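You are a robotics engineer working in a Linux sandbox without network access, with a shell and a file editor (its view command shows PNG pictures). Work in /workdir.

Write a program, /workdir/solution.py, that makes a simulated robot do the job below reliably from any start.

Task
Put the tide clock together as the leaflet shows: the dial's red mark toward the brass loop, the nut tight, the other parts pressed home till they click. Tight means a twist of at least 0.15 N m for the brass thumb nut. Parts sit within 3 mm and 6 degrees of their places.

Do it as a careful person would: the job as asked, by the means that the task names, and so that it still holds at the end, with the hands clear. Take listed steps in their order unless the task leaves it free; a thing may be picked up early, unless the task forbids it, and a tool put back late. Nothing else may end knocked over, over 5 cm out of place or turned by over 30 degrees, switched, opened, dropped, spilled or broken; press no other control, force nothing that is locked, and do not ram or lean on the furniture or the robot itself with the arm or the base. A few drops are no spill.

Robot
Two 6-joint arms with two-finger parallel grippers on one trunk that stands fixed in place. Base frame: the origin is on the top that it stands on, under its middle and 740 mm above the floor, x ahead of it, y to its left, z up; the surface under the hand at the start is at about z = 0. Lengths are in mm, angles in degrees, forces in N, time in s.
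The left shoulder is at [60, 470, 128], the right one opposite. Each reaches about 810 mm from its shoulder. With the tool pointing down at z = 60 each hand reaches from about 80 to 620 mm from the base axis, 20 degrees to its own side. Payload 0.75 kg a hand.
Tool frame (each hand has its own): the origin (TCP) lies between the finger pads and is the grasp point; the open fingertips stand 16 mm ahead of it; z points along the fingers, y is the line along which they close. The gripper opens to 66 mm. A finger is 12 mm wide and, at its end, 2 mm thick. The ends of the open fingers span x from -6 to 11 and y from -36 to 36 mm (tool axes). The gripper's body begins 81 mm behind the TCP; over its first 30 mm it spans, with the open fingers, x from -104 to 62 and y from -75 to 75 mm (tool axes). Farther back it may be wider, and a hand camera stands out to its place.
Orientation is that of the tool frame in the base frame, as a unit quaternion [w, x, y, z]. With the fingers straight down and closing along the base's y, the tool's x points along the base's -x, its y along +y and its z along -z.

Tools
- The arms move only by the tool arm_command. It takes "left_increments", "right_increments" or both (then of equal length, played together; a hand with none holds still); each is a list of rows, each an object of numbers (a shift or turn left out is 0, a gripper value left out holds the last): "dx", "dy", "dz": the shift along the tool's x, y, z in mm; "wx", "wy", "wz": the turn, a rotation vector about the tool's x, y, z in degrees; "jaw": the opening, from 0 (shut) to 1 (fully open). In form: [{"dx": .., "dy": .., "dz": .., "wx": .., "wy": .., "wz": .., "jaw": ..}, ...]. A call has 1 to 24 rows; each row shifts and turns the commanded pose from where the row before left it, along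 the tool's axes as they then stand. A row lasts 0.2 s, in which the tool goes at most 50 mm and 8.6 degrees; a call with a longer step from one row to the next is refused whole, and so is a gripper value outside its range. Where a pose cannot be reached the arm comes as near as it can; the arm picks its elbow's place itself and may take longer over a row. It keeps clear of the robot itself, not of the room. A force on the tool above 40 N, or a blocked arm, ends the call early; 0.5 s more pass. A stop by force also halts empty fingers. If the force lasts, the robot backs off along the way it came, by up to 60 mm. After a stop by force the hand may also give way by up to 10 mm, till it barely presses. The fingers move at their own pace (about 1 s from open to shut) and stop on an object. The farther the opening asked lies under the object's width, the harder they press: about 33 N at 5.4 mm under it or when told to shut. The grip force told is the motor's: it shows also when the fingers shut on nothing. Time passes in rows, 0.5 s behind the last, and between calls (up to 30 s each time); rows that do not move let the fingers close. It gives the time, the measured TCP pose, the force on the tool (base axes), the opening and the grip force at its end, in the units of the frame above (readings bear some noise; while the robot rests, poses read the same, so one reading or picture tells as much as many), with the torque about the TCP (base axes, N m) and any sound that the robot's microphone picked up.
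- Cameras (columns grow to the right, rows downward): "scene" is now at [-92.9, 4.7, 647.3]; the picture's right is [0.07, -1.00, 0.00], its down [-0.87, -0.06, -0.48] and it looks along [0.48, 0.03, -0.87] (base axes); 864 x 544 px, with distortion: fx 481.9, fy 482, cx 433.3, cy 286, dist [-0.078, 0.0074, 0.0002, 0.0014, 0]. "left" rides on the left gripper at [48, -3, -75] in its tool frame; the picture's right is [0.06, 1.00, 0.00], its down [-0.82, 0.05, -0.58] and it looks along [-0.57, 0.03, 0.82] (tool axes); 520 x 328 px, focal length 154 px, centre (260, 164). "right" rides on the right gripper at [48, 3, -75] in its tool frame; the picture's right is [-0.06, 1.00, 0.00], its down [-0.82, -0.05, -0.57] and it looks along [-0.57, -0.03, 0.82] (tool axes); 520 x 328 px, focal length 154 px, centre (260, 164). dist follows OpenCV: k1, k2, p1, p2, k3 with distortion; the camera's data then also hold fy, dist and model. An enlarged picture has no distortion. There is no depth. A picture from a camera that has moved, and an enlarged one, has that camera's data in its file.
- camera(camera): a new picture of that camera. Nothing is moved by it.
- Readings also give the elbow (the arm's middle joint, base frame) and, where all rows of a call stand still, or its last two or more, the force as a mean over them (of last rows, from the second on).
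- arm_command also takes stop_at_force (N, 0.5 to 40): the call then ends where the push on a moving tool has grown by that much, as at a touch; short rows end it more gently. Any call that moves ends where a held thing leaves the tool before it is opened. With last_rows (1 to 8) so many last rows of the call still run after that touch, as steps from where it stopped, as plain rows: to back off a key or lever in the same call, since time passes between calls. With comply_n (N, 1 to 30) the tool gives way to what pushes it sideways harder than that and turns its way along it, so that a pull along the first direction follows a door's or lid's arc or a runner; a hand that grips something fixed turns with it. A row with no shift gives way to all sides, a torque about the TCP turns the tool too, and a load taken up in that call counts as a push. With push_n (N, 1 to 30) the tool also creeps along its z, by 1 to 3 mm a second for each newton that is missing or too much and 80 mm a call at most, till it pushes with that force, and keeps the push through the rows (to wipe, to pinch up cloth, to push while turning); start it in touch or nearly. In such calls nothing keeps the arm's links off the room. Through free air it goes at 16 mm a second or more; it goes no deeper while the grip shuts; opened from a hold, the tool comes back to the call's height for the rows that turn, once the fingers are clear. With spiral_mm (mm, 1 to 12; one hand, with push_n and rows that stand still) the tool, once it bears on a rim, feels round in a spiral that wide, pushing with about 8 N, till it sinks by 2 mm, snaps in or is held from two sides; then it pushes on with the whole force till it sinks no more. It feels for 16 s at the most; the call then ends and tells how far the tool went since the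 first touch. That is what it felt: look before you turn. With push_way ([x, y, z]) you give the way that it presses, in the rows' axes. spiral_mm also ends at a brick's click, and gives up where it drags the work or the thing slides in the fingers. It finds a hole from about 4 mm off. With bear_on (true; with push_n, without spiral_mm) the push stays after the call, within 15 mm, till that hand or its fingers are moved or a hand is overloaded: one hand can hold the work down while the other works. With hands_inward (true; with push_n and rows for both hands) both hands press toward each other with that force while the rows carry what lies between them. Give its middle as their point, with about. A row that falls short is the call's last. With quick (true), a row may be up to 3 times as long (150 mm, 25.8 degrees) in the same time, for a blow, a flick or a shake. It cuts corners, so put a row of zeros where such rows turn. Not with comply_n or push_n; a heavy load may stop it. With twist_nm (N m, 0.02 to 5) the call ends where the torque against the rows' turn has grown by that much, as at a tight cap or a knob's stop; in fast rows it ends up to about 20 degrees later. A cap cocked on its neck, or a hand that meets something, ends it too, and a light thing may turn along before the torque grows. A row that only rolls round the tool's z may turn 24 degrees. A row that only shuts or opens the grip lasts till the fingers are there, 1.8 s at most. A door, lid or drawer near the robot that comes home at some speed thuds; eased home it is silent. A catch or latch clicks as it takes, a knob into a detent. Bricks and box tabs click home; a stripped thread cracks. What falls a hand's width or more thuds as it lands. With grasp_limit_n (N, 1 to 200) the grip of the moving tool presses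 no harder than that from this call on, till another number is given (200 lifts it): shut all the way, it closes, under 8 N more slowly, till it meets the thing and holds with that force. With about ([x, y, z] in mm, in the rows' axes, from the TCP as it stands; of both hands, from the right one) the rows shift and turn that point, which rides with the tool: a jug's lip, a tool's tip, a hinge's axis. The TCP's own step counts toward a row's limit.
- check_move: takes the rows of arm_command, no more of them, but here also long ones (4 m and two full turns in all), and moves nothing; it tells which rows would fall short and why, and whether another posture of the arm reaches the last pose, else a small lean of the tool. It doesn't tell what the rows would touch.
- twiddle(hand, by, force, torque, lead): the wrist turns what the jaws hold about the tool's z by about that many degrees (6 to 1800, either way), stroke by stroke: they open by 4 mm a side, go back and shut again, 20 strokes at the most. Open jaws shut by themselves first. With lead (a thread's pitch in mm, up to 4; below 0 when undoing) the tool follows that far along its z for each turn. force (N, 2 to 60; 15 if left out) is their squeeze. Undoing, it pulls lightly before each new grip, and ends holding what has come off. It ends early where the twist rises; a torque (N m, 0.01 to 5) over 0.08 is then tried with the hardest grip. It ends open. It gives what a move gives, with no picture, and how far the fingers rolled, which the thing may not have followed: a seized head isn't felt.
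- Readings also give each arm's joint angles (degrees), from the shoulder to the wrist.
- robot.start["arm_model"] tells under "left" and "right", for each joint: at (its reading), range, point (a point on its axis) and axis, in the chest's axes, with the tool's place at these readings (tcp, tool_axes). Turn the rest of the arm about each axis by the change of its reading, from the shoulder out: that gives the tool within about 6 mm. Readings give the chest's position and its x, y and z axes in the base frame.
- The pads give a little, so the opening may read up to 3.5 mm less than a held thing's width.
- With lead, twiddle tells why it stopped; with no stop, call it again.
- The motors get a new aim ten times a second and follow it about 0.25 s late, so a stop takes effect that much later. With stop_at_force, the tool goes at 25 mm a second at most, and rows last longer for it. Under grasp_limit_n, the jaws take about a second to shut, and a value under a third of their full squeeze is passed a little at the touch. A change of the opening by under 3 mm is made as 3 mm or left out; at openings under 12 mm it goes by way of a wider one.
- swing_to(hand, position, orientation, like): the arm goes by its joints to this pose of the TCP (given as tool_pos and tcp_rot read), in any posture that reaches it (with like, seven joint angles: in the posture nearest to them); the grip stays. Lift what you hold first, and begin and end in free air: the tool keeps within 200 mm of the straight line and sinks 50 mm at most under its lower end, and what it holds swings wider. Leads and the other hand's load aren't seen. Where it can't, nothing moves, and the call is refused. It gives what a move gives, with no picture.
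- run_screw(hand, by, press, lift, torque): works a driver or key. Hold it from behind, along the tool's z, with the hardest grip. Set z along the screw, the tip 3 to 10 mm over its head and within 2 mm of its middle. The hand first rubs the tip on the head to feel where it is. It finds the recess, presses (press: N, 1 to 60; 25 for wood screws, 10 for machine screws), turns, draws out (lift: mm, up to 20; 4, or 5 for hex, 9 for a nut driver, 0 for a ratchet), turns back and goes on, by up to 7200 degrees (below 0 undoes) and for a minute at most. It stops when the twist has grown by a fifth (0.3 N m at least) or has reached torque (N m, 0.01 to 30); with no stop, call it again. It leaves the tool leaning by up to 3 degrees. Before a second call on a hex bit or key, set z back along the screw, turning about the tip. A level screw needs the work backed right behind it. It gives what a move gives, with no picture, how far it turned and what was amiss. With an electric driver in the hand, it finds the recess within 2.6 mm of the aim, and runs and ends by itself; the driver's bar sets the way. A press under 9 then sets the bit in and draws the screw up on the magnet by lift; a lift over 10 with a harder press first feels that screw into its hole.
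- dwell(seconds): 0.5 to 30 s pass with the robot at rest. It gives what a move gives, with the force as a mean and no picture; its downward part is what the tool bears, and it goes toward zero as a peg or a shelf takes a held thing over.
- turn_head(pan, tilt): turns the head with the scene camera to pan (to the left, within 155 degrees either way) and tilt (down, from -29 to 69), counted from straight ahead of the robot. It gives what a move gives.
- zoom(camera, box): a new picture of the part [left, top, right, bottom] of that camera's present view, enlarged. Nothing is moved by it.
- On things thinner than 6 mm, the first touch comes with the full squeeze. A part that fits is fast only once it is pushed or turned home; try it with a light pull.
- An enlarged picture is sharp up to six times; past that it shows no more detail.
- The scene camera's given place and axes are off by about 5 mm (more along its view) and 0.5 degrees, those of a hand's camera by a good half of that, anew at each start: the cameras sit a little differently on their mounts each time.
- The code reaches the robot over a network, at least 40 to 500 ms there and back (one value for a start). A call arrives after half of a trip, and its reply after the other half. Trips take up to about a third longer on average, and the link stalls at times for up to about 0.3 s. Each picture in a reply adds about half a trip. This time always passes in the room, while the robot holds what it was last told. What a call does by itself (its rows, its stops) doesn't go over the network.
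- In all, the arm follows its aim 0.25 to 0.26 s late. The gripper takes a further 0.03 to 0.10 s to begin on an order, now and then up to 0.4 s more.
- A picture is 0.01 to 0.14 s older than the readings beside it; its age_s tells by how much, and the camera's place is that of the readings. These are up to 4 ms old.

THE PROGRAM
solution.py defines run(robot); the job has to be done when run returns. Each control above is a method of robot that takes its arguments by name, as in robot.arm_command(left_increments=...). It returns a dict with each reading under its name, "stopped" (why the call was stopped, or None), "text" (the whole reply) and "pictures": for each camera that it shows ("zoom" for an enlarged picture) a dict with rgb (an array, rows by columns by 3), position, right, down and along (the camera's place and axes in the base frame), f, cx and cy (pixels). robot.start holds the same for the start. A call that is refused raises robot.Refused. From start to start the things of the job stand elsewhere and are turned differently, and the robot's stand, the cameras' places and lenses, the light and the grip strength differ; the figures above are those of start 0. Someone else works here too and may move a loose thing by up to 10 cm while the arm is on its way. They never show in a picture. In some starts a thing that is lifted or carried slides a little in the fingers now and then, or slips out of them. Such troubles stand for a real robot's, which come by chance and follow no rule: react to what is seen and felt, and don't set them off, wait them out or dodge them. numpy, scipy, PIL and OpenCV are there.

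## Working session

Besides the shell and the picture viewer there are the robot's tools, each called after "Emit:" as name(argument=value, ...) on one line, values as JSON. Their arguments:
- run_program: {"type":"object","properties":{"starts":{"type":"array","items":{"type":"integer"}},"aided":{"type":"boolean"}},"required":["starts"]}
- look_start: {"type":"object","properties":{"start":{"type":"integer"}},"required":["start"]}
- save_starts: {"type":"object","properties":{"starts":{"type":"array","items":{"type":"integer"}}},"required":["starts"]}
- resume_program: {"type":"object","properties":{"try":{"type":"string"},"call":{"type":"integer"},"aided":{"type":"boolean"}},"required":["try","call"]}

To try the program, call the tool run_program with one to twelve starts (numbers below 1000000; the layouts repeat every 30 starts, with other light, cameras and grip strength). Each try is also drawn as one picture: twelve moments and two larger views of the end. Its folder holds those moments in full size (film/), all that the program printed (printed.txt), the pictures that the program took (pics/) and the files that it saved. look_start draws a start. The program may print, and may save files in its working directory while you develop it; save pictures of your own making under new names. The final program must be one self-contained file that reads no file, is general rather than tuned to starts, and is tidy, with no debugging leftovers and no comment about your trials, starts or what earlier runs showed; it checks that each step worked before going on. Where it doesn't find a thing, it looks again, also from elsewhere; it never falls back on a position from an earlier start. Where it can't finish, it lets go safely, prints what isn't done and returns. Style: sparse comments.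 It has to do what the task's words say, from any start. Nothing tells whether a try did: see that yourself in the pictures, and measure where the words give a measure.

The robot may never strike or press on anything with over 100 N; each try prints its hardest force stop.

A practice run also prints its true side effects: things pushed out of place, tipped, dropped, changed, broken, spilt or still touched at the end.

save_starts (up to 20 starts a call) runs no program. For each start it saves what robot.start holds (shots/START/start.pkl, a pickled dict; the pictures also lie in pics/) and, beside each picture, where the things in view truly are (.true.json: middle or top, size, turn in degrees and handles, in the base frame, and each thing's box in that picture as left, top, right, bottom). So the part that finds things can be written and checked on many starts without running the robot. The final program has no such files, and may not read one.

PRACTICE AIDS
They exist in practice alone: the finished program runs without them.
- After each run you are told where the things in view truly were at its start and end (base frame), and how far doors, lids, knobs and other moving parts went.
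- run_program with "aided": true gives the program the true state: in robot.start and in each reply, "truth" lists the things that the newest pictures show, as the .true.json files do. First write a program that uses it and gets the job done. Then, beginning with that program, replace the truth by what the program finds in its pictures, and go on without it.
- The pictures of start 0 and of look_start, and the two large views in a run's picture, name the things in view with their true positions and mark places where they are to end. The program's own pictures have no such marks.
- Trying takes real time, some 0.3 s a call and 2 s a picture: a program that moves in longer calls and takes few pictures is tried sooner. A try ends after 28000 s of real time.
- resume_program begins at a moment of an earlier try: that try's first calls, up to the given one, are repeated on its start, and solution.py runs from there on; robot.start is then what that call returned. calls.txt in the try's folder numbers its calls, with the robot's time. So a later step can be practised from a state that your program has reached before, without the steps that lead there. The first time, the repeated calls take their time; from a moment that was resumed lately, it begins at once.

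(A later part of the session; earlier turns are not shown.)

Emit:
run_program(starts=[0,1,4,5,6,7,9,13], aided=true)

```text
start 0: the program ran to its end; ended at 1766 s after 1455 calls; force stops 0; side effects: none; picture: runs/031_start0/film.png
truly, at the start (base frame, mm): tide clock case middle [371.0, 64.0, 21.0], turned -87.0 degrees; tide dial middle [378.0, 294.0, 6.0], turned -119.0 degrees; clock cell middle [201.0, 32.0, 7.0], turned 15.0 degrees; clock movement middle [200.0, 293.0, 23.0], turned 37.0 degrees; brass thumb nut middle [216.0, 166.0, 4.0], turned -1.0 degrees; red clock hand middle [118.0, -179.0, 6.0], turned -65.0 degrees; blue clock rim middle [376.0, -156.0, 9.0], turned -80.0 degrees; cell cradle middle [205.0, -65.0, 7.0], turned -90.0 degrees; green hopper middle [405.0, -325.0, 25.0], turned -90.0 degrees; white sleeve middle [310.0, -340.0, 11.0], turned -90.0 degrees; leaflet middle [589.0, 70.0, 133.0], turned -90.0 degrees; grounds tray middle [210.0, -359.0, 19.0], turned -180.0 degrees; cone burr middle [320.0, -420.0, 13.0], turned -90.0 degrees; ring burr middle [410.0, -420.0, 10.0], turned -90.0 degrees
truly, at the end (base frame, mm): tide clock case middle [368.0, 67.0, 21.0], turned -88.0 degrees; tide dial middle [353.0, 67.0, 35.0], turned -88.0 degrees; brass thumb nut middle [353.0, 66.0, 45.0], turned 99.0 degrees; red clock hand middle [178.0, -63.0, 10.0], turned -168.0 degrees; blue clock rim middle [376.0, -156.0, 9.0], turned -80.0 degrees; grounds tray middle [210.0, -359.0, 19.0], turned -180.0 degrees; white sleeve middle [310.0, -340.0, 11.0], turned -90.0 degrees; cone burr middle [320.0, -420.0, 13.0], turned -90.0 degrees; green hopper middle [405.0, -325.0, 25.0], turned -90.0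 degrees; ring burr middle [410.0, -420.0, 10.0], turned -90.0 degrees; cell cradle middle [205.0, -65.0, 7.0], turned -90.0 degrees; table mill box middle [370.0, -540.0, 95.0], turned -90.0 degrees
p 0.31 mark 0.31 n 77 chi 9 [-0.3 -1.1 -0.7 | -2.5 14.5 -0.4] at [393.3  58.9  39.7] 101.1 probe BAD TRUE [174. -44.  -2.] -168.0 90
    look 1021 scene hand sup 0.30 mark 0.30 n 43 chi 8 [-0.3 -1.5 -0.3 | -9.5 -8.8 0.6] at [399.2  61.4  31.9] 99.8 probe BAD TRUE [174. -44.  -2.] -168.0 90
    look 1022 scene hand sup 0.25 mark 0.25 n 71 chi 6 [3.0 -6.2 1.1 | 3.4 -1.8 0.9] at [415.8  99.8  40.6] -161.3 probe BAD TRUE [174. -44.  -2.] -168.0 90
    look 1023 scene hand sup 0.32 mark 0.32 n 71 chi 2 [-1.3 0.3 -0.9 | 3.1 4.7 1.1] at [431.8  51.   33.8] 146.4 probe BAD TRUE [174. -44.  -2.] -168.0 90
    look 1024 scene hand sup 0.20 mark 0.20 n 88 chi 1 [-0.4 0.4 -0.3 | -2.4 -1.2 -1.1] at [399.6  66.2  36.7] -106.2 probe BAD TRUE [174. -44.  -2.] -168.0 90
    look 1025 scene hand sup 0.33 mark 0.33 n 79 chi 2 [-1.2 0.9 -0.1 | -3.5 1.2 2.0] at [425.5  71.4  39.4] 175.5 probe BAD TRUE [174. -44.  -2.] -168.0 90
  ## survey left  hand call 1445 t 1748
    look 1026 left hand sup 0.66 mark 0.66 n 96 chi 1 [0.4 -0.0 0.1 | -0.0 0.0 0.3] at [163.2 -81.5   0.1] -85.1 probe  TRUE [174. -44.  -2.] -168.0 90
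    look 1027 left hand sup 0.68 mark 0.68 n 96 chi 2 [-3.9 0.1 0.0 | -0.0 0.0 0.3] at [163.1 -81.1   0. ] -85.1 probe  TRUE [174. -44.  -2.] -168.0 90
    look 1028 left hand sup 0.42 mark 0.42 n 12 chi 1 [0.0 -1.3 1.3 | -1.1 1.0 0.3] at [390.8  39.3  52.6] 135.1 probe BAD TRUE [174. -44.  -2.] -168.0 90
    look 1029 left hand sup 0.66 mark 0.66 n 96 chi 1 [0.1 0.8 0.1 | -0.0 0.0 0.1] at [163.2 -80.4   0.1] -85.1   TRUE [174. -44.  -2.] -168.0 90
  ## bring hand call 1450 t 1754
    plan hand [163. -80.] -> [355.  63.] cost 9.1 left lean 18 twists [-59, -24] span 466
    plan hand [163. -80.] -> [142.  30.] cost 8.7 right lean 10 twists [80, -1] span 558
  ## pick left hand  call 1450 t 1754
    look 1030 left hand sup 0.20 mark 0.20 n 93 chi 39 [-1.2 6.6 0.0 | 0.0 0.0 0.1] at [162.  -73.7   0. ] -84.9  BAD TRUE [174. -44.  -2.] -168.0 90
    look 1031 left hand sup 0.43 mark 0.43 n 93 chi 2 [-1.0 5.2 -0.1 | 0.0 -0.0 3.5] at [162.2 -75.1  -0.1] -81.6  BAD TRUE [174. -44.  -2.] -168.0 90
hand: the hand isn't where it was
the hand could not be fitted
Not done: hand, rim
  FINAL cell True [ 0.11  0.02  0.03 -0.09]
  FINAL movement True [0.23 0.06 0.06 0.4 ]
  FINAL dial True [ 0.26  0.16  0.07 -0.01]
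  FINAL nut True [ 0. -0.  0.  0.]
  FINAL hand False [239.3  -50.24   0.04   2.78]
  FINAL rim False [224.06 -36.08   0.04   0.  ]
  FINAL calls 1455 t 1766 real 2802

start 1: the program ran to its end; ended at 686 s after 575 calls; force stops 0; side effects: none; picture: runs/031_start1/film.png
truly, at the start (base frame, mm): tide clock case middle [397.0, 29.0, 21.0], turned -84.0 degrees; tide dial middle [421.0, 236.0, 6.0], turned -87.0 degrees; clock cell middle [212.0, 41.0, 7.0], turned -95.0 degrees; clock movement middle [204.0, 126.0, 23.0], turned -161.0 degrees; brass thumb nut middle [82.0, 247.0, 4.0], turned 74.0 degrees; red clock hand middle [161.0, -167.0, 6.0], turned -77.0 degrees; blue clock rim middle [397.0, -216.0, 9.0], turned -86.0 degrees; cell cradle middle [255.0, -115.0, 7.0], turned -90.0 degrees; leaflet middle [626.0, 49.0, 133.0], turned -88.0 degrees; white sleeve middle [360.0, -390.0, 11.0], turned -90.0 degrees; green hopper middle [455.0, -375.0, 25.0], turned -90.0 degrees; grounds tray middle [260.0, -409.0, 19.0], turned -180.0 degrees
truly, at the end (base frame, mm): tide clock case middle [394.0, 34.0, 21.0], turned -84.0 degrees; tide dial middle [379.0, 32.0, 35.0], turned -84.0 degrees; brass thumb nut middle [379.0, 33.0, 45.0], turned 178.0 degrees; red clock hand middle [398.0, 34.0, 57.0], turned -85.0 degrees; blue clock rim middle [379.0, 33.0, 45.0], turned -91.0 degrees; grounds tray middle [260.0, -409.0, 19.0], turned -180.0 degrees; white sleeve middle [360.0, -390.0, 11.0], turned -90.0 degrees; cell cradle middle [255.0, -115.0, 7.0], turned -90.0 degrees; cone burr middle [370.0, -470.0, 13.0], turned -90.0 degrees; green hopper middle [455.0, -375.0, 25.0], turned -90.0 degrees; ring burr middle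 [460.0, -470.0, 10.0], turned -90.0 degrees; table mill box middle [420.0, -590.0, 95.0], turned -90.0 degrees
.3 -0.2 | 0.0 0.2 0.4] at [377.6  33.7  28.8] -84.4   TRUE [379.  32.  29.] -84.0 0
    look 161 left case sup 0.90 mark -1.00 n 10 chi 1 [-0.0 -0.0 -0.0 | 0.0 0.0 0.0] at [377.4  34.1  -0.1] -84.7  BAD TRUE [379.  32.   0.] -84.0 0
    look 162 left rim sup 0.76 mark 0.76 n 140 chi 7 [-0.0 -0.2 0.3 | 0.2 0.2 0.0] at [377.6  34.6  36.3] -4.5   TRUE [379.  33.  37.] -91.0 0
      step 549 l [2.0 -0.2 -0.1 | -0.0 -0.4 0.1] z 75.3 F [-0.2 -0.2  1.5]
      step 550 l [-0.1 -0.1 -0.8 | 0.1 0.1 0.0] z 74.6 F [ 3.2 -0.9 -1. ]
      step 551 r [-1.0 0.3 1.4 | -0.3 0.1 0.0] z 74.6 F [-0.9 -0.1  0.6]
      step 552 l [-0.1 -0.3 1.4 | -0.0 0.2 0.1] z 74.8 F [-0.9 -0.1  2.1]
      step 553 r [-0.8 -0.4 0.4 | -0.4 0.3 -0.1] z 72.1 F [-2.9 -1.8  0.7]
      step 554 l [0.8 -0.3 1.5 | 0.1 -0.1 0.2] z 73.4 F [-0.7 -0.2  2.7]
      step 555 r [0.3 0.1 1.3 | -0.3 0.1 -0.2] z 71.9 F [-2.7 -3.5  2.2]
      step 556 l [0.7 -0.4 2.3 | -0.0 0.0 0.3] z 73.2 F [-0.1  0.9  6. ]
      step 557 r [0.1 0.0 0.4 | 0.1 0.1 0.0] z 71.6 F [-2.6 -2.9  6.4] load 5
      step 558 l [-0.1 0.1 0.6 | 0.1 0.0 -0.2] z 73.1 F [0.  1.1 7.7] load 5
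      step 559 r [0.2 0.1 0.5 | -0.0 0.1 0.1] z 71.5 F [-0.7 -0.5  9.9] load 8
    >> 560 arm_command heard: snap
      step 560 l [-0.2 -0.2 -0.2 | 0.0 0.4 0.2] z 72.2 F [-0.5 -1.1  9.7] load 8
  ## withdraw left rim call 567 t 676
    look 163 left dial sup 0.82 mark 1.00 n 111 chi 2 [0.2 0.2 -0.1 | -0.0 0.1 0.1] at [378.2  33.7  28.9] -84.3   TRUE [379.  32.  29.] -84.0 0
    look 164 left case sup 0.00 mark -1.00 n 0 chi 0 [0.0 0.0 0.0 | 0.0 0.0 0.0] at [377.5  34.2  -0. ] -84.7  BAD TRUE [379.  32.   0.] -84.0 0
    look 165 left rim sup 0.70 mark 0.70 n 133 chi 1 [-0.1 -0.4 -0.2 | 0.1 0.1 -0.0] at [377.5  34.3  35.8] -4.4   TRUE [379.  33.  36.] -91.0 0
  ## locate case call 574 t 686
    look 166 scene dial sup 1.00 mark 1.00 n 119 chi 2 [-0.2 -0.0 0.0 | 0.0 -0.0 0.1] at [377.9  33.5  29. ] -84.3   TRUE [379.  32.  29.] -84.0 0
    look 167 scene case sup 0.84 mark -1.00 n 19 chi 0 [0.0 -0.0 0.0 | 0.0 0.0 0.0] at [377.4  34.2  -0. ] -84.6  BAD TRUE [379.  32.   0.] -84.0 0
  DONE rim miss [ 0.14 -0.05  0.07  0.  ] call 575 t 686 real 767
The clock is together.
  FINAL cell True [ 0.12  0.01  0.01 -0.38]
  FINAL movement True [ 0.15  0.03  0.02 -0.15]
  FINAL dial True [0.95 0.21 0.03 0.3 ]
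  FINAL nut True [ 0.01 -0.    0.    0.  ]
  FINAL hand True [ 0.1   0.03  0.01 -0.49]
  FINAL rim True [ 0.14 -0.05  0.07  0.  ]
  FINAL calls 575 t 686 real 767

start 4: the program ran to its end; ended at 646 s after 511 calls; force stops 0; side effects: none; picture: runs/031_start4/film.png
truly, at the start (base frame, mm): tide clock case middle [343.0, 142.0, 21.0], turned -105.0 degrees; tide dial middle [261.0, 505.0, 6.0], turned -48.0 degrees; clock cell middle [276.0, 358.0, 7.0], turned -88.0 degrees; clock movement middle [350.0, 347.0, 23.0], turned 108.0 degrees; brass thumb nut middle [111.0, 271.0, 4.0], turned 174.0 degrees; red clock hand middle [118.0, 32.0, 6.0], turned 166.0 degrees; blue clock rim middle [343.0, -116.0, 9.0], turned 89.0 degrees; table mill box middle [370.0, -490.0, 95.0], turned -90.0 degrees; ring burr middle [410.0, -370.0, 10.0], turned -90.0 degrees; leaflet middle [589.0, -490.0, 133.0], turned -90.0 degrees; cone burr middle [320.0, -370.0, 13.0], turned -90.0 degrees; green hopper middle [405.0, -275.0, 25.0], turned -90.0 degrees; black crank middle [330.0, -653.0, 11.0], turned -90.0 degrees; white sleeve middle [310.0, -290.0, 11.0], turned -90.0 degrees; grounds tray middle [210.0, -309.0, 19.0], turned -180.0 degrees; leaflet middle [577.0, 69.0, 133.0], turned -89.0 degrees
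truly, at the end (base frame, mm): tide clock case middle [341.0, 144.0, 21.0], turned -105.0 degrees; tide dial middle [327.0, 148.0, 35.0], turned -106.0 degrees; clock cell middle [375.0, 135.0, 21.0], turned -105.0 degrees; clock movement middle [327.0, 148.0, 35.0], turned 165.0 degrees; brass thumb nut middle [327.0, 148.0, 45.0], turned -61.0 degrees; red clock hand middle [345.0, 143.0, 57.0], turned -105.0 degrees; blue clock rim middle [327.0, 148.0, 45.0], turned 82.0 degrees; grounds tray middle [210.0, -309.0, 19.0], turned -180.0 degrees; white sleeve middle [310.0, -290.0, 11.0], turned -90.0 degrees; cone burr middle [320.0, -370.0, 13.0], turned -90.0 degrees; green hopper middle [405.0, -275.0, 25.0], turned -90.0 degrees; table mill box middle [370.0, -490.0, 95.0], turned -90.0 degrees; ring burr middle [410.0, -370.0, 10.0], turned -90.0 degrees; cell cradle middle [205.0, -15.0, 7.0], turned -90.0 degrees
 | -0.0 0.0 -0.3] at [326.2 144.6  29.1] -105.9   TRUE [327. 148.  29.] -106.0 0
    look 153 left case sup 0.75 mark -1.00 n 8 chi 1 [-0.1 -0.0 0.0 | -0.0 0.0 0.0] at [325.6 144.8  -0.1] -105.7  BAD TRUE [327. 148.   0.] -105.0 0
    look 154 left rim sup 0.71 mark 0.71 n 140 chi 5 [0.0 -0.2 0.4 | 0.2 0.0 0.0] at [325.7 144.3  37.1] -5.6   TRUE [327. 148.  37.] 82.0 0
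      step 486 l [-0.0 0.1 0.3 | 0.1 -0.1 0.0] z 76.4 F [ 0.4 -0.5  1.4]
      step 487 r [-0.5 0.2 0.5 | -0.2 0.4 -0.0] z 74.3 F [-2.7 -3.   2.6]
      step 488 l [0.5 0.5 -0.7 | 0.3 0.1 0.2] z 73.3 F [-0.2  0.4  0.9]
      step 489 r [0.0 0.7 2.1 | -0.1 0.2 -0.1] z 74.5 F [-2.  -2.7  1.2]
      step 490 l [0.1 0.5 0.5 | 0.3 0.1 0.0] z 73.0 F [-0.9  0.9  2.4]
      step 491 r [0.2 0.9 3.0 | -0.2 0.3 0.1] z 74.3 F [-3.3 -4.8  2.9]
      step 492 l [0.7 -0.2 1.3 | 0.2 -0.1 0.1] z 72.8 F [-1.6  1.7  4.5]
      step 493 r [0.1 -0.0 0.5 | -0.1 -0.1 -0.0] z 74.1 F [-2.1 -5.7  7. ] load 5
      step 494 l [-0.1 -0.2 0.4 | 0.1 0.1 -0.1] z 72.5 F [-1.7  1.9  7.5] load 5
      step 495 r [0.1 -0.0 0.5 | -0.4 0.0 0.0] z 73.9 F [-2.3 -3.7  8.9] load 8
      step 496 l [-0.1 -0.4 0.7 | 0.0 0.0 0.0] z 72.6 F [0.6 0.9 9.4] load 8
    >> 497 arm_command heard: snap
      step 497 r [-0.2 0.2 -0.6 | -0.5 0.1 0.0] z 72.8 F [-1.1 -1.8 13.8] load 11
  ## withdraw left rim call 504 t 637
    look 155 left dial sup 0.84 mark 1.00 n 123 chi 2 [-0.4 0.3 -0.2 | 0.1 0.1 -0.1] at [326.  144.9  28.7] -105.9   TRUE [327. 148.  29.] -106.0 0
    look 156 left case sup 0.67 mark -1.00 n 9 chi 1 [-0.1 -0.0 0.0 | -0.0 0.0 0.0] at [325.6 144.8  -0.1] -105.7  BAD TRUE [327. 148.   0.] -105.0 0
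    look 157 left rim sup 0.68 mark 0.68 n 142 chi 1 [-0.2 0.5 -0.2 | 0.0 0.1 -0.0] at [325.5 145.   35.7] -5.6   TRUE [327. 148.  36.] 82.0 0
  ## locate case call 510 t 646
    look 158 scene dial sup 0.99 mark 1.00 n 124 chi 2 [0.2 0.1 0.0 | 0.0 -0.0 0.1] at [326.5 144.8  28.9] -105.8   TRUE [327. 148.  29.] -106.0 0
    look 159 scene case sup 0.88 mark -1.00 n 24 chi 0 [0.0 0.0 -0.0 | -0.0 -0.0 0.0] at [325.7 144.9  -0.1] -105.6   TRUE [327. 148.   0.] -105.0 0
  DONE rim miss [ 0.2  -0.05  0.05  0.  ] call 511 t 646 real 748
The clock is together.
  FINAL cell True [ 0.46  0.02  0.03 -0.11]
  FINAL movement True [ 0.44 -0.12  0.09 -0.02]
  FINAL dial True [ 0.59  0.17  0.06 -0.2 ]
  FINAL nut True [0. 0. 0. 0.]
  FINAL hand True [ 0.72 -0.    0.01  0.01]
  FINAL rim True [ 0.2  -0.05  0.05  0.  ]
  FINAL calls 511 t 646 real 748

start 5: the program ran to its end; ended at 656 s after 497 calls; force stops 0; side effects: none; picture: runs/031_start5/film.png
truly, at the start (base frame, mm): tide clock case middle [334.0, 37.0, 21.0], turned -80.0 degrees; tide dial middle [267.0, 319.0, 6.0], turned 2.0 degrees; clock cell middle [197.0, -196.0, 7.0], turned 18.0 degrees; clock movement middle [146.0, 48.0, 23.0], turned -110.0 degrees; brass thumb nut middle [46.0, 143.0, 4.0], turned 74.0 degrees; red clock hand middle [121.0, -144.0, 6.0], turned -37.0 degrees; blue clock rim middle [353.0, -208.0, 9.0], turned -88.0 degrees; green hopper middle [405.0, -375.0, 25.0], turned -90.0 degrees; cell cradle middle [205.0, -115.0, 7.0], turned -90.0 degrees; leaflet middle [575.0, 104.0, 133.0], turned -86.0 degrees; white sleeve middle [310.0, -390.0, 11.0], turned -90.0 degrees; grounds tray middle [210.0, -409.0, 19.0], turned -180.0 degrees; ring burr middle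 [410.0, -470.0, 10.0], turned -90.0 degrees; cone burr middle [320.0, -470.0, 13.0], turned -90.0 degrees; table mill box middle [370.0, -590.0, 95.0], turned -90.0 degrees
truly, at the end (base frame, mm): tide clock case middle [330.0, 38.0, 21.0], turned -79.0 degrees; tide dial middle [316.0, 35.0, 35.0], turned -79.0 degrees; brass thumb nut middle [316.0, 35.0, 45.0], turned -137.0 degrees; red clock hand middle [334.0, 39.0, 57.0], turned -79.0 degrees; blue clock rim middle [316.0, 35.0, 45.0], turned -87.0 degrees; grounds tray middle [210.0, -409.0, 19.0], turned -180.0 degrees; white sleeve middle [310.0, -390.0, 11.0], turned -90.0 degrees; green hopper middle [405.0, -375.0, 25.0], turned -90.0 degrees; cell cradle middle [205.0, -115.0, 7.0], turned -90.0 degrees; cone burr middle [320.0, -470.0, 13.0], turned -90.0 degrees; ring burr middle [410.0, -470.0, 10.0], turned -90.0 degrees; table mill box middle [370.0, -590.0, 95.0], turned -90.0 degrees; leaflet middle [575.0, 104.0, 133.0], turned -86.0 degrees
 n 107 chi 5 [-0.4 0.4 -0.0 | -0.1 0.1 0.3] at [314.   37.2  28.9] -78.7   TRUE [316.  35.  29.] -79.0 0
    look 147 left case sup 0.70 mark -1.00 n 10 chi 0 [-0.0 0.1 -0.0 | 0.0 -0.0 -0.0] at [313.7  37.5  -0. ] -79.0  BAD TRUE [315.  35.   0.] -79.0 0
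    look 148 left rim sup 0.72 mark 0.72 n 134 chi 3 [-0.1 0.3 -0.3 | -0.2 -0.0 -0.1] at [313.5  37.5  36.8] 0.8   TRUE [315.  35.  37.] -87.0 0
      step 471 l [1.3 -1.4 0.0 | -0.3 -0.0 0.1] z 76.1 F [ 0.6 -0.7  1.3]
      step 472 l [-0.8 1.6 0.1 | 0.5 0.3 -0.2] z 76.2 F [ 0.6 -1.3 -1.8]
      step 473 l [0.1 0.5 -0.5 | 0.2 0.3 0.1] z 75.6 F [-1.5  1.2  1.1]
      step 474 r [-1.1 0.4 -0.4 | -0.0 -0.2 0.3] z 73.9 F [ 0.7  1.3 -0.5]
      step 475 l [1.3 -0.9 2.3 | -0.3 0.1 0.4] z 76.4 F [-0.1  0.4  0.8]
      step 476 r [-0.8 0.5 1.3 | 0.1 0.0 -0.1] z 74.1 F [-0.9 -0.4 -0.1]
      step 477 l [0.4 0.4 1.0 | 0.3 0.1 -0.2] z 73.6 F [-0.1  0.4  3.8]
      step 478 r [0.1 0.7 2.1 | 0.3 -0.1 -0.1] z 73.9 F [-1.3 -0.6  3.7]
      step 479 l [0.6 0.2 2.0 | 0.3 0.0 -0.1] z 73.6 F [-0.9  3.5  6.1]
      step 480 r [0.3 -0.3 0.5 | -0.2 -0.2 0.0] z 73.6 F [-0.4 -2.   7.8] load 5
      step 481 l [-0.3 -0.3 0.5 | 0.2 -0.4 -0.2] z 73.4 F [ 0.6 -1.2  7.8] load 5
    >> 482 arm_command heard: snap
      step 482 r [0.2 0.1 -0.3 | -0.2 -0.2 0.1] z 72.6 F [-1.5 -1.7 11.1] load 8
  ## withdraw left rim call 489 t 644
    look 149 left dial sup 0.67 mark 1.00 n 116 chi 3 [0.5 -0.3 -0.1 | 0.0 -0.1 -0.2] at [314.8  36.8  28.8] -79.0   TRUE [316.  35.  29.] -79.0 0
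    look 150 left case sup 0.67 mark -1.00 n 9 chi 0 [0.0 0.0 0.0 | 0.0 -0.0 -0.0] at [313.9  37.4  -0. ] -79.2  BAD TRUE [315.  35.   0.] -79.0 0
    look 151 left rim sup 0.73 mark 0.73 n 139 chi 2 [0.2 0.0 -0.3 | 0.1 0.1 -0.0] at [313.9  37.4  35.6] 0.7   TRUE [316.  35.  36.] -87.0 0
  ## locate case call 496 t 655
    look 152 scene dial sup 1.00 mark 1.00 n 128 chi 1 [-0.0 -0.2 0.0 | 0.0 -0.0 -0.0] at [314.5  36.8  28.9] -79.0   TRUE [316.  35.  29.] -79.0 0
    look 153 scene case sup 0.83 mark -1.00 n 30 chi 0 [0.0 -0.0 0.0 | -0.0 0.0 0.0] at [313.9  37.2  -0. ] -79.3   TRUE [315.  35.   0.] -79.0 0
  DONE rim miss [ 0.03 -0.08  0.05  0.  ] call 497 t 655 real 748
The clock is together.
  FINAL cell True [ 0.42 -0.01  0.04  0.02]
  FINAL movement True [0.04 0.03 0.04 0.04]
  FINAL dial True [0.7  0.16 0.05 0.29]
  FINAL nut True [0. 0. 0. 0.]
  FINAL hand True [0.28 0.04 0.01 0.01]
  FINAL rim True [ 0.03 -0.08  0.05  0.  ]
  FINAL calls 497 t 655 real 748

start 6: the program ran to its end; ended at 899 s after 535 calls; force stops 0; side effects: none; picture: runs/031_start6/film.png
truly, at the start (base frame, mm): tide clock case middle [402.0, 28.0, 21.0], turned -91.0 degrees; tide dial middle [338.0, 226.0, 6.0], turned -95.0 degrees; clock cell middle [194.0, -143.0, 7.0], turned 37.0 degrees; clock movement middle [229.0, -8.0, 23.0], turned 111.0 degrees; brass thumb nut middle [134.0, 253.0, 4.0], turned 28.0 degrees; red clock hand middle [236.0, -240.0, 6.0], turned 150.0 degrees; blue clock rim middle [402.0, -194.0, 9.0], turned -95.0 degrees; cell cradle middle [255.0, -115.0, 7.0], turned -90.0 degrees; white sleeve middle [360.0, -390.0, 11.0], turned -90.0 degrees; green hopper middle [455.0, -375.0, 25.0], turned -90.0 degrees; grounds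 tray middle [260.0, -409.0, 19.0], turned -180.0 degrees; leaflet middle [639.0, 20.0, 133.0], turned -90.0 degrees; cone burr middle [370.0, -470.0, 13.0], turned -90.0 degrees; ring burr middle [460.0, -470.0, 10.0], turned -90.0 degrees
truly, at the end (base frame, mm): tide clock case middle [399.0, 33.0, 21.0], turned -90.0 degrees; tide dial middle [384.0, 32.0, 35.0], turned -90.0 degrees; brass thumb nut middle [384.0, 33.0, 45.0], turned 144.0 degrees; red clock hand middle [403.0, 33.0, 57.0], turned -90.0 degrees; blue clock rim middle [384.0, 33.0, 45.0], turned -105.0 degrees; grounds tray middle [260.0, -409.0, 19.0], turned -180.0 degrees; white sleeve middle [360.0, -390.0, 11.0], turned -90.0 degrees; cell cradle middle [255.0, -115.0, 7.0], turned -90.0 degrees; cone burr middle [370.0, -470.0, 13.0], turned -90.0 degrees; green hopper middle [455.0, -375.0, 25.0], turned -90.0 degrees; ring burr middle [460.0, -470.0, 10.0], turned -90.0 degrees; table mill box middle [420.0, -590.0, 95.0], turned -90.0 degrees
.0 0.0] at [387.1  34.1  -0.1] -89.8  BAD TRUE [384.  33.   0.] -90.0 0
    look 152 left rim sup 0.69 mark 0.69 n 142 chi 8 [-0.0 0.2 0.4 | -0.4 0.1 -0.1] at [387.   34.   37.1] -9.8   TRUE [384.  33.  37.] -104.0 0
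      step 507 l [0.7 0.8 -0.6 | -0.2 -0.3 0.2] z 75.5 F [ 1.  -0.7  1.6]
      step 508 l [-0.6 1.8 -1.4 | 0.0 0.1 0.1] z 74.7 F [-0.2  1.1 -1.8]
      step 509 l [-0.6 -0.1 -0.0 | -0.1 -0.2 0.1] z 76.1 F [-0.3  1.  -1.8]
      step 510 r [-0.3 -1.0 -0.0 | -0.2 0.5 0.2] z 73.9 F [-2.2 -3.2  1.5]
      step 511 l [-0.3 -0.1 -0.1 | 0.1 -0.0 -0.0] z 74.0 F [-3.2  1.3  3.1]
      step 512 r [2.1 1.2 1.6 | 0.4 0.1 -0.2] z 74.0 F [-1.9 -0.4  0.4]
      step 513 l [0.8 -0.6 1.3 | -0.1 -0.2 0.2] z 73.9 F [0.2 0.1 1.5]
      step 514 r [1.0 0.6 2.4 | 0.1 0.6 -0.0] z 73.9 F [-1.5 -1.5  2. ]
      step 515 l [0.3 -0.6 2.1 | -0.1 -0.0 -0.2] z 73.7 F [-0.1  1.9  3.6]
      step 516 r [0.0 -0.0 0.6 | -0.0 -0.2 -0.0] z 73.8 F [-0.6 -0.5  6. ] load 5
      step 517 l [0.1 0.1 0.5 | 0.0 -0.0 0.0] z 73.5 F [-1.7  1.3  7.2] load 5
      step 518 r [0.3 -0.0 0.7 | -0.1 -0.3 0.1] z 73.7 F [-0.5 -1.3  7.6] load 8
      step 519 l [0.4 -0.2 0.4 | -0.1 -0.1 -0.1] z 73.2 F [-1.8  1.9 11.5] load 8
    >> 520 arm_command heard: snap
      step 520 r [-0.6 0.2 -0.1 | -0.0 -0.0 0.1] z 72.7 F [ 0.6  0.1 11.2] load 11
  ## withdraw left rim call 527 t 884
    look 153 left dial sup 0.79 mark 1.00 n 123 chi 6 [-0.3 -0.7 0.2 | 0.0 0.0 -0.1] at [387.3  32.8  29. ] -89.8   TRUE [384.  32.  29.] -90.0 0
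    look 154 left case sup 0.67 mark -1.00 n 9 chi 1 [0.0 -0.1 0.0 | -0.0 -0.0 0.0] at [387.1  34.   -0.1] -89.8  BAD TRUE [384.  33.   0.] -90.0 0
    look 155 left rim sup 0.69 mark 0.69 n 140 chi 3 [0.0 0.4 -0.4 | 0.1 0.1 -0.0] at [387.   34.2  35.5] -9.9   TRUE [384.  33.  36.] -105.0 0
  ## locate case call 534 t 897
    look 156 scene dial sup 0.98 mark 1.00 n 123 chi 2 [-0.0 -0.4 0.0 | 0.0 -0.0 -0.0] at [387.5  32.9  28.8] -89.8   TRUE [384.  32.  29.] -90.0 0
    look 157 scene case sup 0.85 mark -1.00 n 20 chi 0 [0.1 -0.0 0.0 | 0.0 0.0 0.0] at [387.1  33.7  -0.1] -89.9   TRUE [384.  33.   0.] -90.0 0
  DONE rim miss [ 0.13 -0.08  0.09  0.  ] call 535 t 897 real 888
The clock is together.
  FINAL cell True [0.07 0.   0.01 0.82]
  FINAL movement True [ 0.26  0.05  0.06 -0.16]
  FINAL dial True [1.11 0.15 0.05 0.12]
  FINAL nut True [0.01 0.   0.   0.  ]
  FINAL hand True [ 0.37  0.01  0.02 -0.21]
  FINAL rim True [ 0.13 -0.08  0.09  0.  ]
  FINAL calls 535 t 897 real 888

start 7: the program ran to its end; ended at 628 s after 496 calls; force stops 0; side effects: none; picture: runs/031_start7/film.png
truly, at the start (base frame, mm): tide clock case middle [361.0, 85.0, 21.0], turned -94.0 degrees; tide dial middle [335.0, 306.0, 6.0], turned -140.0 degrees; clock cell middle [158.0, 34.0, 7.0], turned -124.0 degrees; clock movement middle [131.0, 199.0, 23.0], turned -166.0 degrees; brass thumb nut middle [81.0, 105.0, 4.0], turned -92.0 degrees; red clock hand middle [66.0, -83.0, 6.0], turned 98.0 degrees; blue clock rim middle [374.0, -148.0, 9.0], turned -87.0 degrees; cell cradle middle [205.0, -65.0, 7.0], turned -90.0 degrees; leaflet middle [589.0, 70.0, 133.0], turned -90.0 degrees; green hopper middle [405.0, -325.0, 25.0], turned -90.0 degrees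; white sleeve middle [310.0, -340.0, 11.0], turned -90.0 degrees; grounds tray middle [210.0, -359.0, 19.0], turned -180.0 degrees; cone burr middle [320.0, -420.0, 13.0], turned -90.0 degrees; ring burr middle [410.0, -420.0, 10.0], turned -90.0 degrees
truly, at the end (base frame, mm): tide clock case middle [358.0, 90.0, 21.0], turned -94.0 degrees; tide dial middle [344.0, 90.0, 35.0], turned -94.0 degrees; brass thumb nut middle [343.0, 91.0, 45.0], turned 21.0 degrees; red clock hand middle [362.0, 89.0, 57.0], turned -94.0 degrees; blue clock rim middle [343.0, 91.0, 45.0], turned -101.0 degrees; grounds tray middle [210.0, -359.0, 19.0], turned -180.0 degrees; white sleeve middle [310.0, -340.0, 11.0], turned -90.0 degrees; cone burr middle [320.0, -420.0, 13.0], turned -90.0 degrees; green hopper middle [405.0, -325.0, 25.0], turned -90.0 degrees; ring burr middle [410.0, -420.0, 10.0], turned -90.0 degrees; cell cradle middle [205.0, -65.0, 7.0], turned -90.0 degrees; table mill box middle [370.0, -540.0, 95.0], turned -90.0 degrees
.4 F [-0.7  0.2  1.7]
    look 150 left dial sup 0.82 mark 1.00 n 113 chi 3 [0.5 0.3 0.3 | -0.1 0.0 0.3] at [346.8  89.3  29.3] -93.8   TRUE [344.  90.  29.] -94.0 0
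    look 151 left case sup 0.88 mark -1.00 n 8 chi 1 [0.0 -0.1 -0.0 | -0.0 0.0 0.0] at [346.5  89.7  -0. ] -94.0  BAD TRUE [343.  91.   0.] -94.0 0
    look 152 left rim sup 0.72 mark 0.72 n 139 chi 3 [-0.2 0.0 0.1 | 0.1 0.1 0.0] at [346.8  90.1  36.5] -13.9   TRUE [344.  91.  37.] -101.0 0
      step 472 l [0.5 -1.1 0.5 | -0.1 -0.1 -0.0] z 76.1 F [ 0.2 -0.7  0.7]
      step 473 l [-0.6 -0.0 -0.5 | 0.3 0.1 -0.3] z 75.1 F [ 1.5 -0.9 -0.7]
      step 474 r [0.7 -0.0 0.3 | -0.1 0.0 -0.0] z 73.9 F [-0.4 -1.2  0.3]
      step 475 l [0.7 0.1 -0.3 | 0.4 0.1 -0.1] z 73.4 F [-0.9  0.5 -0.3]
      step 476 r [-0.3 -0.5 0.9 | -0.3 0.2 0.1] z 73.0 F [ 0.1 -0.2  2.2]
      step 477 l [0.8 -0.3 1.2 | 0.3 0.3 0.4] z 73.4 F [-0.2 -0.1  3.5]
      step 478 r [-0.2 -0.4 1.7 | -0.2 0.2 0.1] z 72.8 F [-2.6 -4.7  4.1]
      step 479 l [0.6 -0.4 1.7 | 0.6 -0.1 -0.1] z 72.9 F [-0.5  1.6  7.5]
      step 480 r [-0.3 -0.3 0.5 | -0.2 -0.1 0.2] z 72.6 F [-2.3 -0.6  6.1] load 5
      step 481 l [0.2 -0.4 0.5 | 0.1 -0.2 0.1] z 73.1 F [ 0.1 -0.7  6.6] load 5
    >> 482 arm_command heard: snap
      step 482 r [-0.6 -0.3 -0.6 | -0.4 0.2 0.5] z 71.3 F [-3.  -3.6 11.1] load 8
  ## withdraw left rim call 489 t 618
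    look 153 left dial sup 0.81 mark 1.00 n 117 chi 1 [-0.2 -0.2 -0.0 | -0.1 0.0 -0.0] at [346.3  89.   28.9] -93.9   TRUE [344.  90.  29.] -94.0 0
    look 154 left case sup 0.75 mark -1.00 n 8 chi 1 [-0.0 -0.0 0.0 | -0.0 0.0 0.0] at [346.4  89.7  -0. ] -94.0  BAD TRUE [343.  91.   0.] -94.0 0
    look 155 left rim sup 0.76 mark 0.76 n 140 chi 2 [-0.5 -0.3 -0.2 | 0.1 0.1 -0.0] at [346.3  89.8  35.7] -14.0   TRUE [343.  91.  36.] -101.0 0
  ## locate case call 495 t 627
    look 156 scene dial sup 0.99 mark 1.00 n 122 chi 2 [-0.1 -0.1 0.0 | 0.0 -0.0 0.1] at [346.4  89.   29. ] -93.9   TRUE [344.  90.  29.] -94.0 0
    look 157 scene case sup 0.91 mark -1.00 n 22 chi 0 [-0.0 -0.0 -0.0 | 0.0 -0.0 0.0] at [346.2  89.6  -0. ] -94.0   TRUE [343.  91.   0.] -94.0 0
  DONE rim miss [ 0.07 -0.06  0.05  0.  ] call 496 t 627 real 721
The clock is together.
  FINAL cell True [ 0.28  0.02  0.03 -0.25]
  FINAL movement True [0.17 0.03 0.03 0.1 ]
  FINAL dial True [0.77 0.21 0.06 0.14]
  FINAL nut True [0. 0. 0. 0.]
  FINAL hand True [0.21 0.02 0.02 0.31]
  FINAL rim True [ 0.07 -0.06  0.05  0.  ]
  FINAL calls 496 t 627 real 721

start 9: the program ran to its end; ended at 919 s after 579 calls; force stops 0; side effects: none; picture: runs/031_start9/film.png
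truly, at the start (base frame, mm): tide clock case middle [373.0, 153.0, 21.0], turned -16.0 degrees; tide dial middle [373.0, 387.0, 6.0], turned 62.0 degrees; clock cell middle [162.0, 47.0, 7.0], turned -109.0 degrees; clock movement middle [157.0, 256.0, 23.0], turned 138.0 degrees; brass thumb nut middle [228.0, 74.0, 4.0], turned -28.0 degrees; red clock hand middle [128.0, -46.0, 6.0], turned 53.0 degrees; blue clock rim middle [403.0, -111.0, 9.0], turned -172.0 degrees; cell cradle middle [255.0, -15.0, 7.0], turned -90.0 degrees; green hopper middle [455.0, -275.0, 25.0], turned -90.0 degrees; white sleeve middle [360.0, -290.0, 11.0], turned -90.0 degrees; leaflet middle [622.0, 112.0, 133.0], turned -90.0 degrees; grounds tray middle [260.0, -309.0, 19.0], turned -180.0 degrees; cone burr middle [370.0, -370.0, 13.0], turned -90.0 degrees; ring burr middle [460.0, -370.0, 10.0], turned -90.0 degrees
truly, at the end (base frame, mm): tide clock case middle [370.0, 156.0, 21.0], turned -17.0 degrees; tide dial middle [367.0, 141.0, 35.0], turned -16.0 degrees; clock movement middle [366.0, 141.0, 35.0], turned -106.0 degrees; brass thumb nut middle [366.0, 141.0, 45.0], turned 93.0 degrees; red clock hand middle [371.0, 160.0, 57.0], turned -16.0 degrees; blue clock rim middle [366.0, 141.0, 45.0], turned -168.0 degrees; grounds tray middle [260.0, -309.0, 19.0], turned -180.0 degrees; white sleeve middle [360.0, -290.0, 11.0], turned -90.0 degrees; cone burr middle [370.0, -370.0, 13.0], turned -90.0 degrees; green hopper middle [455.0, -275.0, 25.0], turned -90.0 degrees; table mill box middle [420.0, -490.0, 95.0], turned -90.0 degrees; ring burr middle [460.0, -370.0, 10.0], turned -90.0 degrees; cell cradle middle [255.0, -15.0, 7.0], turned -90.0 degrees
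 141.  29.] -16.0 0
    look 171 left case sup 0.47 mark 0.75 n 17 chi 1 [0.0 0.0 -0.0 | -0.0 0.0 -0.0] at [367.4 144.   -0.1] -16.4  BAD TRUE [366. 142.   0.] -17.0 0
    look 172 left rim sup 0.73 mark 0.73 n 141 chi 6 [0.2 -0.3 0.5 | -0.0 0.2 0.0] at [367.8 143.5  37.3] 3.6   TRUE [366. 141.  37.] -169.0 0
      step 553 l [-0.8 -1.2 0.9 | -0.0 -0.1 -0.2] z 77.1 F [ 0.  -0.4  1.2]
      step 554 l [-1.7 -1.1 -0.5 | 0.0 0.2 -0.2] z 75.7 F [-0.3  0.5  1.2]
      step 555 l [-0.8 0.4 -0.7 | 0.2 0.2 -0.1] z 75.5 F [-0.3 -0.6 -0.9]
      step 556 l [-0.6 0.0 -0.3 | 0.1 0.2 0.2] z 75.9 F [-0.1 -0.9 -0.4]
      step 557 r [0.2 -0.2 0.6 | -0.6 0.3 0.1] z 74.6 F [-0.1  0.3  3.3]
      step 558 l [1.1 -0.5 1.3 | 0.1 -0.1 0.2] z 75.5 F [-1.   0.6  0.6]
      step 559 r [0.4 0.5 2.1 | -0.2 0.5 0.1] z 74.6 F [1.9 0.4 5.1]
      step 560 l [-0.4 -0.4 0.6 | 0.4 0.4 0.0] z 73.3 F [-1.5  0.8  2.5]
      step 561 r [0.5 0.5 3.1 | -0.2 0.5 -0.3] z 74.6 F [-2.  -3.2  5.7]
      step 562 l [-0.3 -0.6 1.6 | 0.4 0.4 -0.0] z 73.3 F [-2.2  1.   3.5]
      step 563 r [-0.1 -0.1 0.6 | -0.1 -0.1 -0.0] z 74.5 F [0.5 0.3 7.4] load 5
      step 564 l [0.2 -0.2 0.4 | -0.0 0.0 0.1] z 73.0 F [-0.9  0.1  7.5] load 5
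    >> 565 arm_command heard: snap
      step 565 r [0.1 -0.1 -0.5 | 0.0 -0.0 0.1] z 73.3 F [-0.3 -0.3 10.9] load 8
  ## withdraw left rim call 572 t 908
    look 173 left dial sup 0.79 mark 1.00 n 119 chi 2 [-0.2 -0.1 -0.3 | 0.1 0.0 -0.0] at [367.8 143.6  28.5] -16.2   TRUE [367. 141.  29.] -16.0 0
    look 174 left case sup 0.75 mark 1.00 n 16 chi 1 [0.0 -0.0 -0.0 | -0.0 0.0 -0.0] at [367.3 143.9  -0.1] -16.4  BAD TRUE [366. 142.   0.] -17.0 0
    look 175 left rim sup 0.73 mark 0.73 n 142 chi 2 [-0.5 0.5 -0.3 | 0.1 -0.0 -0.0] at [367.2 144.   35.6] 3.6   TRUE [366. 141.  36.] -168.0 0
  ## locate case call 578 t 918
    look 176 scene dial sup 1.00 mark 1.00 n 127 chi 1 [-0.1 -0.0 -0.0 | 0.0 -0.0 -0.1] at [367.9 143.6  28.8] -16.3   TRUE [367. 141.  29.] -16.0 0
    look 177 scene case sup 0.96 mark 0.96 n 50 chi 0 [0.1 0.0 0.0 | 0.0 -0.0 0.0] at [367.3 143.9  -0.1] -16.4   TRUE [366. 142.   0.] -17.0 0
  DONE rim miss [ 0.16 -0.08  0.03  0.  ] call 579 t 918 real 945
The clock is together.
  FINAL cell True [ 0.21 -0.02  0.01 -0.08]
  FINAL movement True [ 0.39 -0.08  0.1   0.32]
  FINAL dial True [0.66 0.14 0.08 0.17]
  FINAL nut True [0.01 0.   0.   0.  ]
  FINAL hand True [0.59 0.   0.01 0.02]
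  FINAL rim True [ 0.16 -0.08  0.03  0.  ]
  FINAL calls 579 t 918 real 945

start 13: the program ran to its end; ended at 849 s after 526 calls; force stops 0; side effects: none; picture: runs/031_start13/film.png
truly, at the start (base frame, mm): tide clock case middle [348.0, 100.0, 21.0], turned -93.0 degrees; tide dial middle [300.0, 341.0, 6.0], turned -114.0 degrees; clock cell middle [219.0, -199.0, 7.0], turned 80.0 degrees; clock movement middle [115.0, 320.0, 23.0], turned 103.0 degrees; brass thumb nut middle [155.0, 41.0, 4.0], turned 9.0 degrees; red clock hand middle [155.0, 195.0, 6.0], turned -59.0 degrees; blue clock rim middle [344.0, -154.0, 9.0], turned -90.0 degrees; green hopper middle [405.0, -325.0, 25.0], turned -90.0 degrees; white sleeve middle [310.0, -340.0, 11.0], turned -90.0 degrees; leaflet middle [566.0, 49.0, 133.0], turned -90.0 degrees; grounds tray middle [210.0, -359.0, 19.0], turned -180.0 degrees; cone burr middle [320.0, -420.0, 13.0], turned -90.0 degrees; ring burr middle [410.0, -420.0, 10.0], turned -90.0 degrees; cell cradle middle [205.0, -65.0, 7.0], turned -90.0 degrees; table mill box middle [370.0, -540.0, 95.0], turned -90.0 degrees; leaflet middle [589.0, -540.0, 133.0], turned -90.0 degrees
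truly, at the end (base frame, mm): tide clock case middle [347.0, 103.0, 21.0], turned -94.0 degrees; tide dial middle [332.0, 104.0, 35.0], turned -94.0 degrees; brass thumb nut middle [332.0, 104.0, 45.0], turned 141.0 degrees; red clock hand middle [351.0, 103.0, 57.0], turned -94.0 degrees; blue clock rim middle [332.0, 104.0, 45.0], turned -103.0 degrees; grounds tray middle [210.0, -359.0, 19.0], turned -180.0 degrees; white sleeve middle [310.0, -340.0, 11.0], turned -90.0 degrees; cone burr middle [320.0, -420.0, 13.0], turned -90.0 degrees; green hopper middle [405.0, -325.0, 25.0], turned -90.0 degrees; ring burr middle [410.0, -420.0, 10.0], turned -90.0 degrees; cell cradle middle [205.0, -65.0, 7.0], turned -90.0 degrees; table mill box middle [370.0, -540.0, 95.0], turned -90.0 degrees
 | -0.0 0.1 0.4] at [333.  107.9  29.1] -93.9   TRUE [332. 103.  29.] -94.0 0
    look 150 left case sup 0.89 mark -1.00 n 9 chi 1 [0.0 -0.1 0.0 | -0.0 -0.0 0.0] at [332.4 108.3  -0.1] -94.1  BAD TRUE [332. 104.   0.] -94.0 0
    look 151 left rim sup 0.73 mark 0.73 n 144 chi 4 [0.2 -0.2 0.1 | 0.2 0.2 -0.0] at [332.6 108.5  36.3] -14.0   TRUE [332. 104.  37.] -103.0 0
      step 501 l [-0.5 0.2 0.1 | -0.1 -0.3 -0.1] z 75.6 F [-1.3  0.   2.4]
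      step 502 r [-0.1 0.2 0.0 | 0.0 0.0 0.0] z 73.5 F [-2.4 -2.2  1.2]
      step 503 l [-0.3 0.6 -0.3 | 0.1 0.0 -0.0] z 73.1 F [-2.8  2.4  2.5]
      step 504 r [0.0 0.2 1.6 | 0.0 0.0 0.0] z 73.6 F [-0.3 -1.2  2.1]
      step 505 l [0.4 -0.0 1.2 | 0.0 -0.1 -0.0] z 73.2 F [-2.4  2.8  5.2]
      step 506 r [0.7 0.7 2.7 | 0.2 -0.1 -0.1] z 73.6 F [-1.2 -1.7  3.6]
      step 507 l [0.5 -0.4 2.2 | -0.0 0.2 0.2] z 73.2 F [-2.5  3.5  5.5]
      step 508 r [0.1 -0.1 0.6 | -0.0 0.2 0.0] z 73.4 F [ 0.  -1.8  8.6] load 5
      step 509 l [0.1 -0.4 0.5 | 0.4 1.0 0.2] z 73.2 F [-1.   0.9  6.2] load 5
      step 510 r [-0.1 -0.2 -0.0 | 0.1 0.2 0.1] z 72.7 F [-1.  -0.9 10.1] load 8
      step 511 l [-0.2 -0.5 0.5 | 0.8 0.7 -0.2] z 73.1 F [-0.6  0.6  8.7] load 8
    >> 512 arm_command heard: snap
      step 512 r [-0.3 -0.5 0.3 | -0.1 0.2 0.1] z 72.2 F [-1.6 -2.1 14.3] load 11
  ## withdraw left rim call 519 t 837
    look 152 left dial sup 0.81 mark 1.00 n 118 chi 1 [0.4 0.2 -0.0 | 0.0 -0.1 0.1] at [333.3 107.9  28.8] -93.9   TRUE [332. 104.  29.] -94.0 0
    look 153 left case sup 0.62 mark -1.00 n 8 chi 1 [0.0 -0.0 0.0 | -0.0 -0.0 0.0] at [332.5 108.3  -0.1] -94.1  BAD TRUE [332. 104.   0.] -94.0 0
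    look 154 left rim sup 0.76 mark 0.76 n 140 chi 2 [-0.3 -0.1 -0.3 | 0.1 0.0 -0.0] at [332.4 108.6  35.6] -14.0   TRUE [332. 104.  36.] -103.0 0
  ## locate case call 525 t 847
    look 155 scene dial sup 0.99 mark 1.00 n 123 chi 2 [-0.1 0.1 -0.0 | 0.0 -0.0 0.2] at [332.9 107.9  28.8] -93.8   TRUE [332. 104.  29.] -94.0 0
    look 156 scene case sup 0.95 mark -1.00 n 22 chi 0 [-0.0 -0.0 -0.0 | -0.0 -0.0 -0.0] at [332.4 108.4  -0.1] -94.0   TRUE [332. 104.   0.] -94.0 0
  DONE rim miss [ 0.26 -0.07  0.07  0.  ] call 526 t 847 real 857
The clock is together.
  FINAL cell True [ 0.06  0.01  0.05 -0.42]
  FINAL movement True [0.16 0.02 0.04 0.47]
  FINAL dial True [0.91 0.17 0.04 0.15]
  FINAL nut True [0.01 0.   0.   0.  ]
  FINAL hand True [0.28 0.02 0.02 0.02]
  FINAL rim True [ 0.26 -0.07  0.07  0.  ]
  FINAL calls 526 t 847 real 857
```

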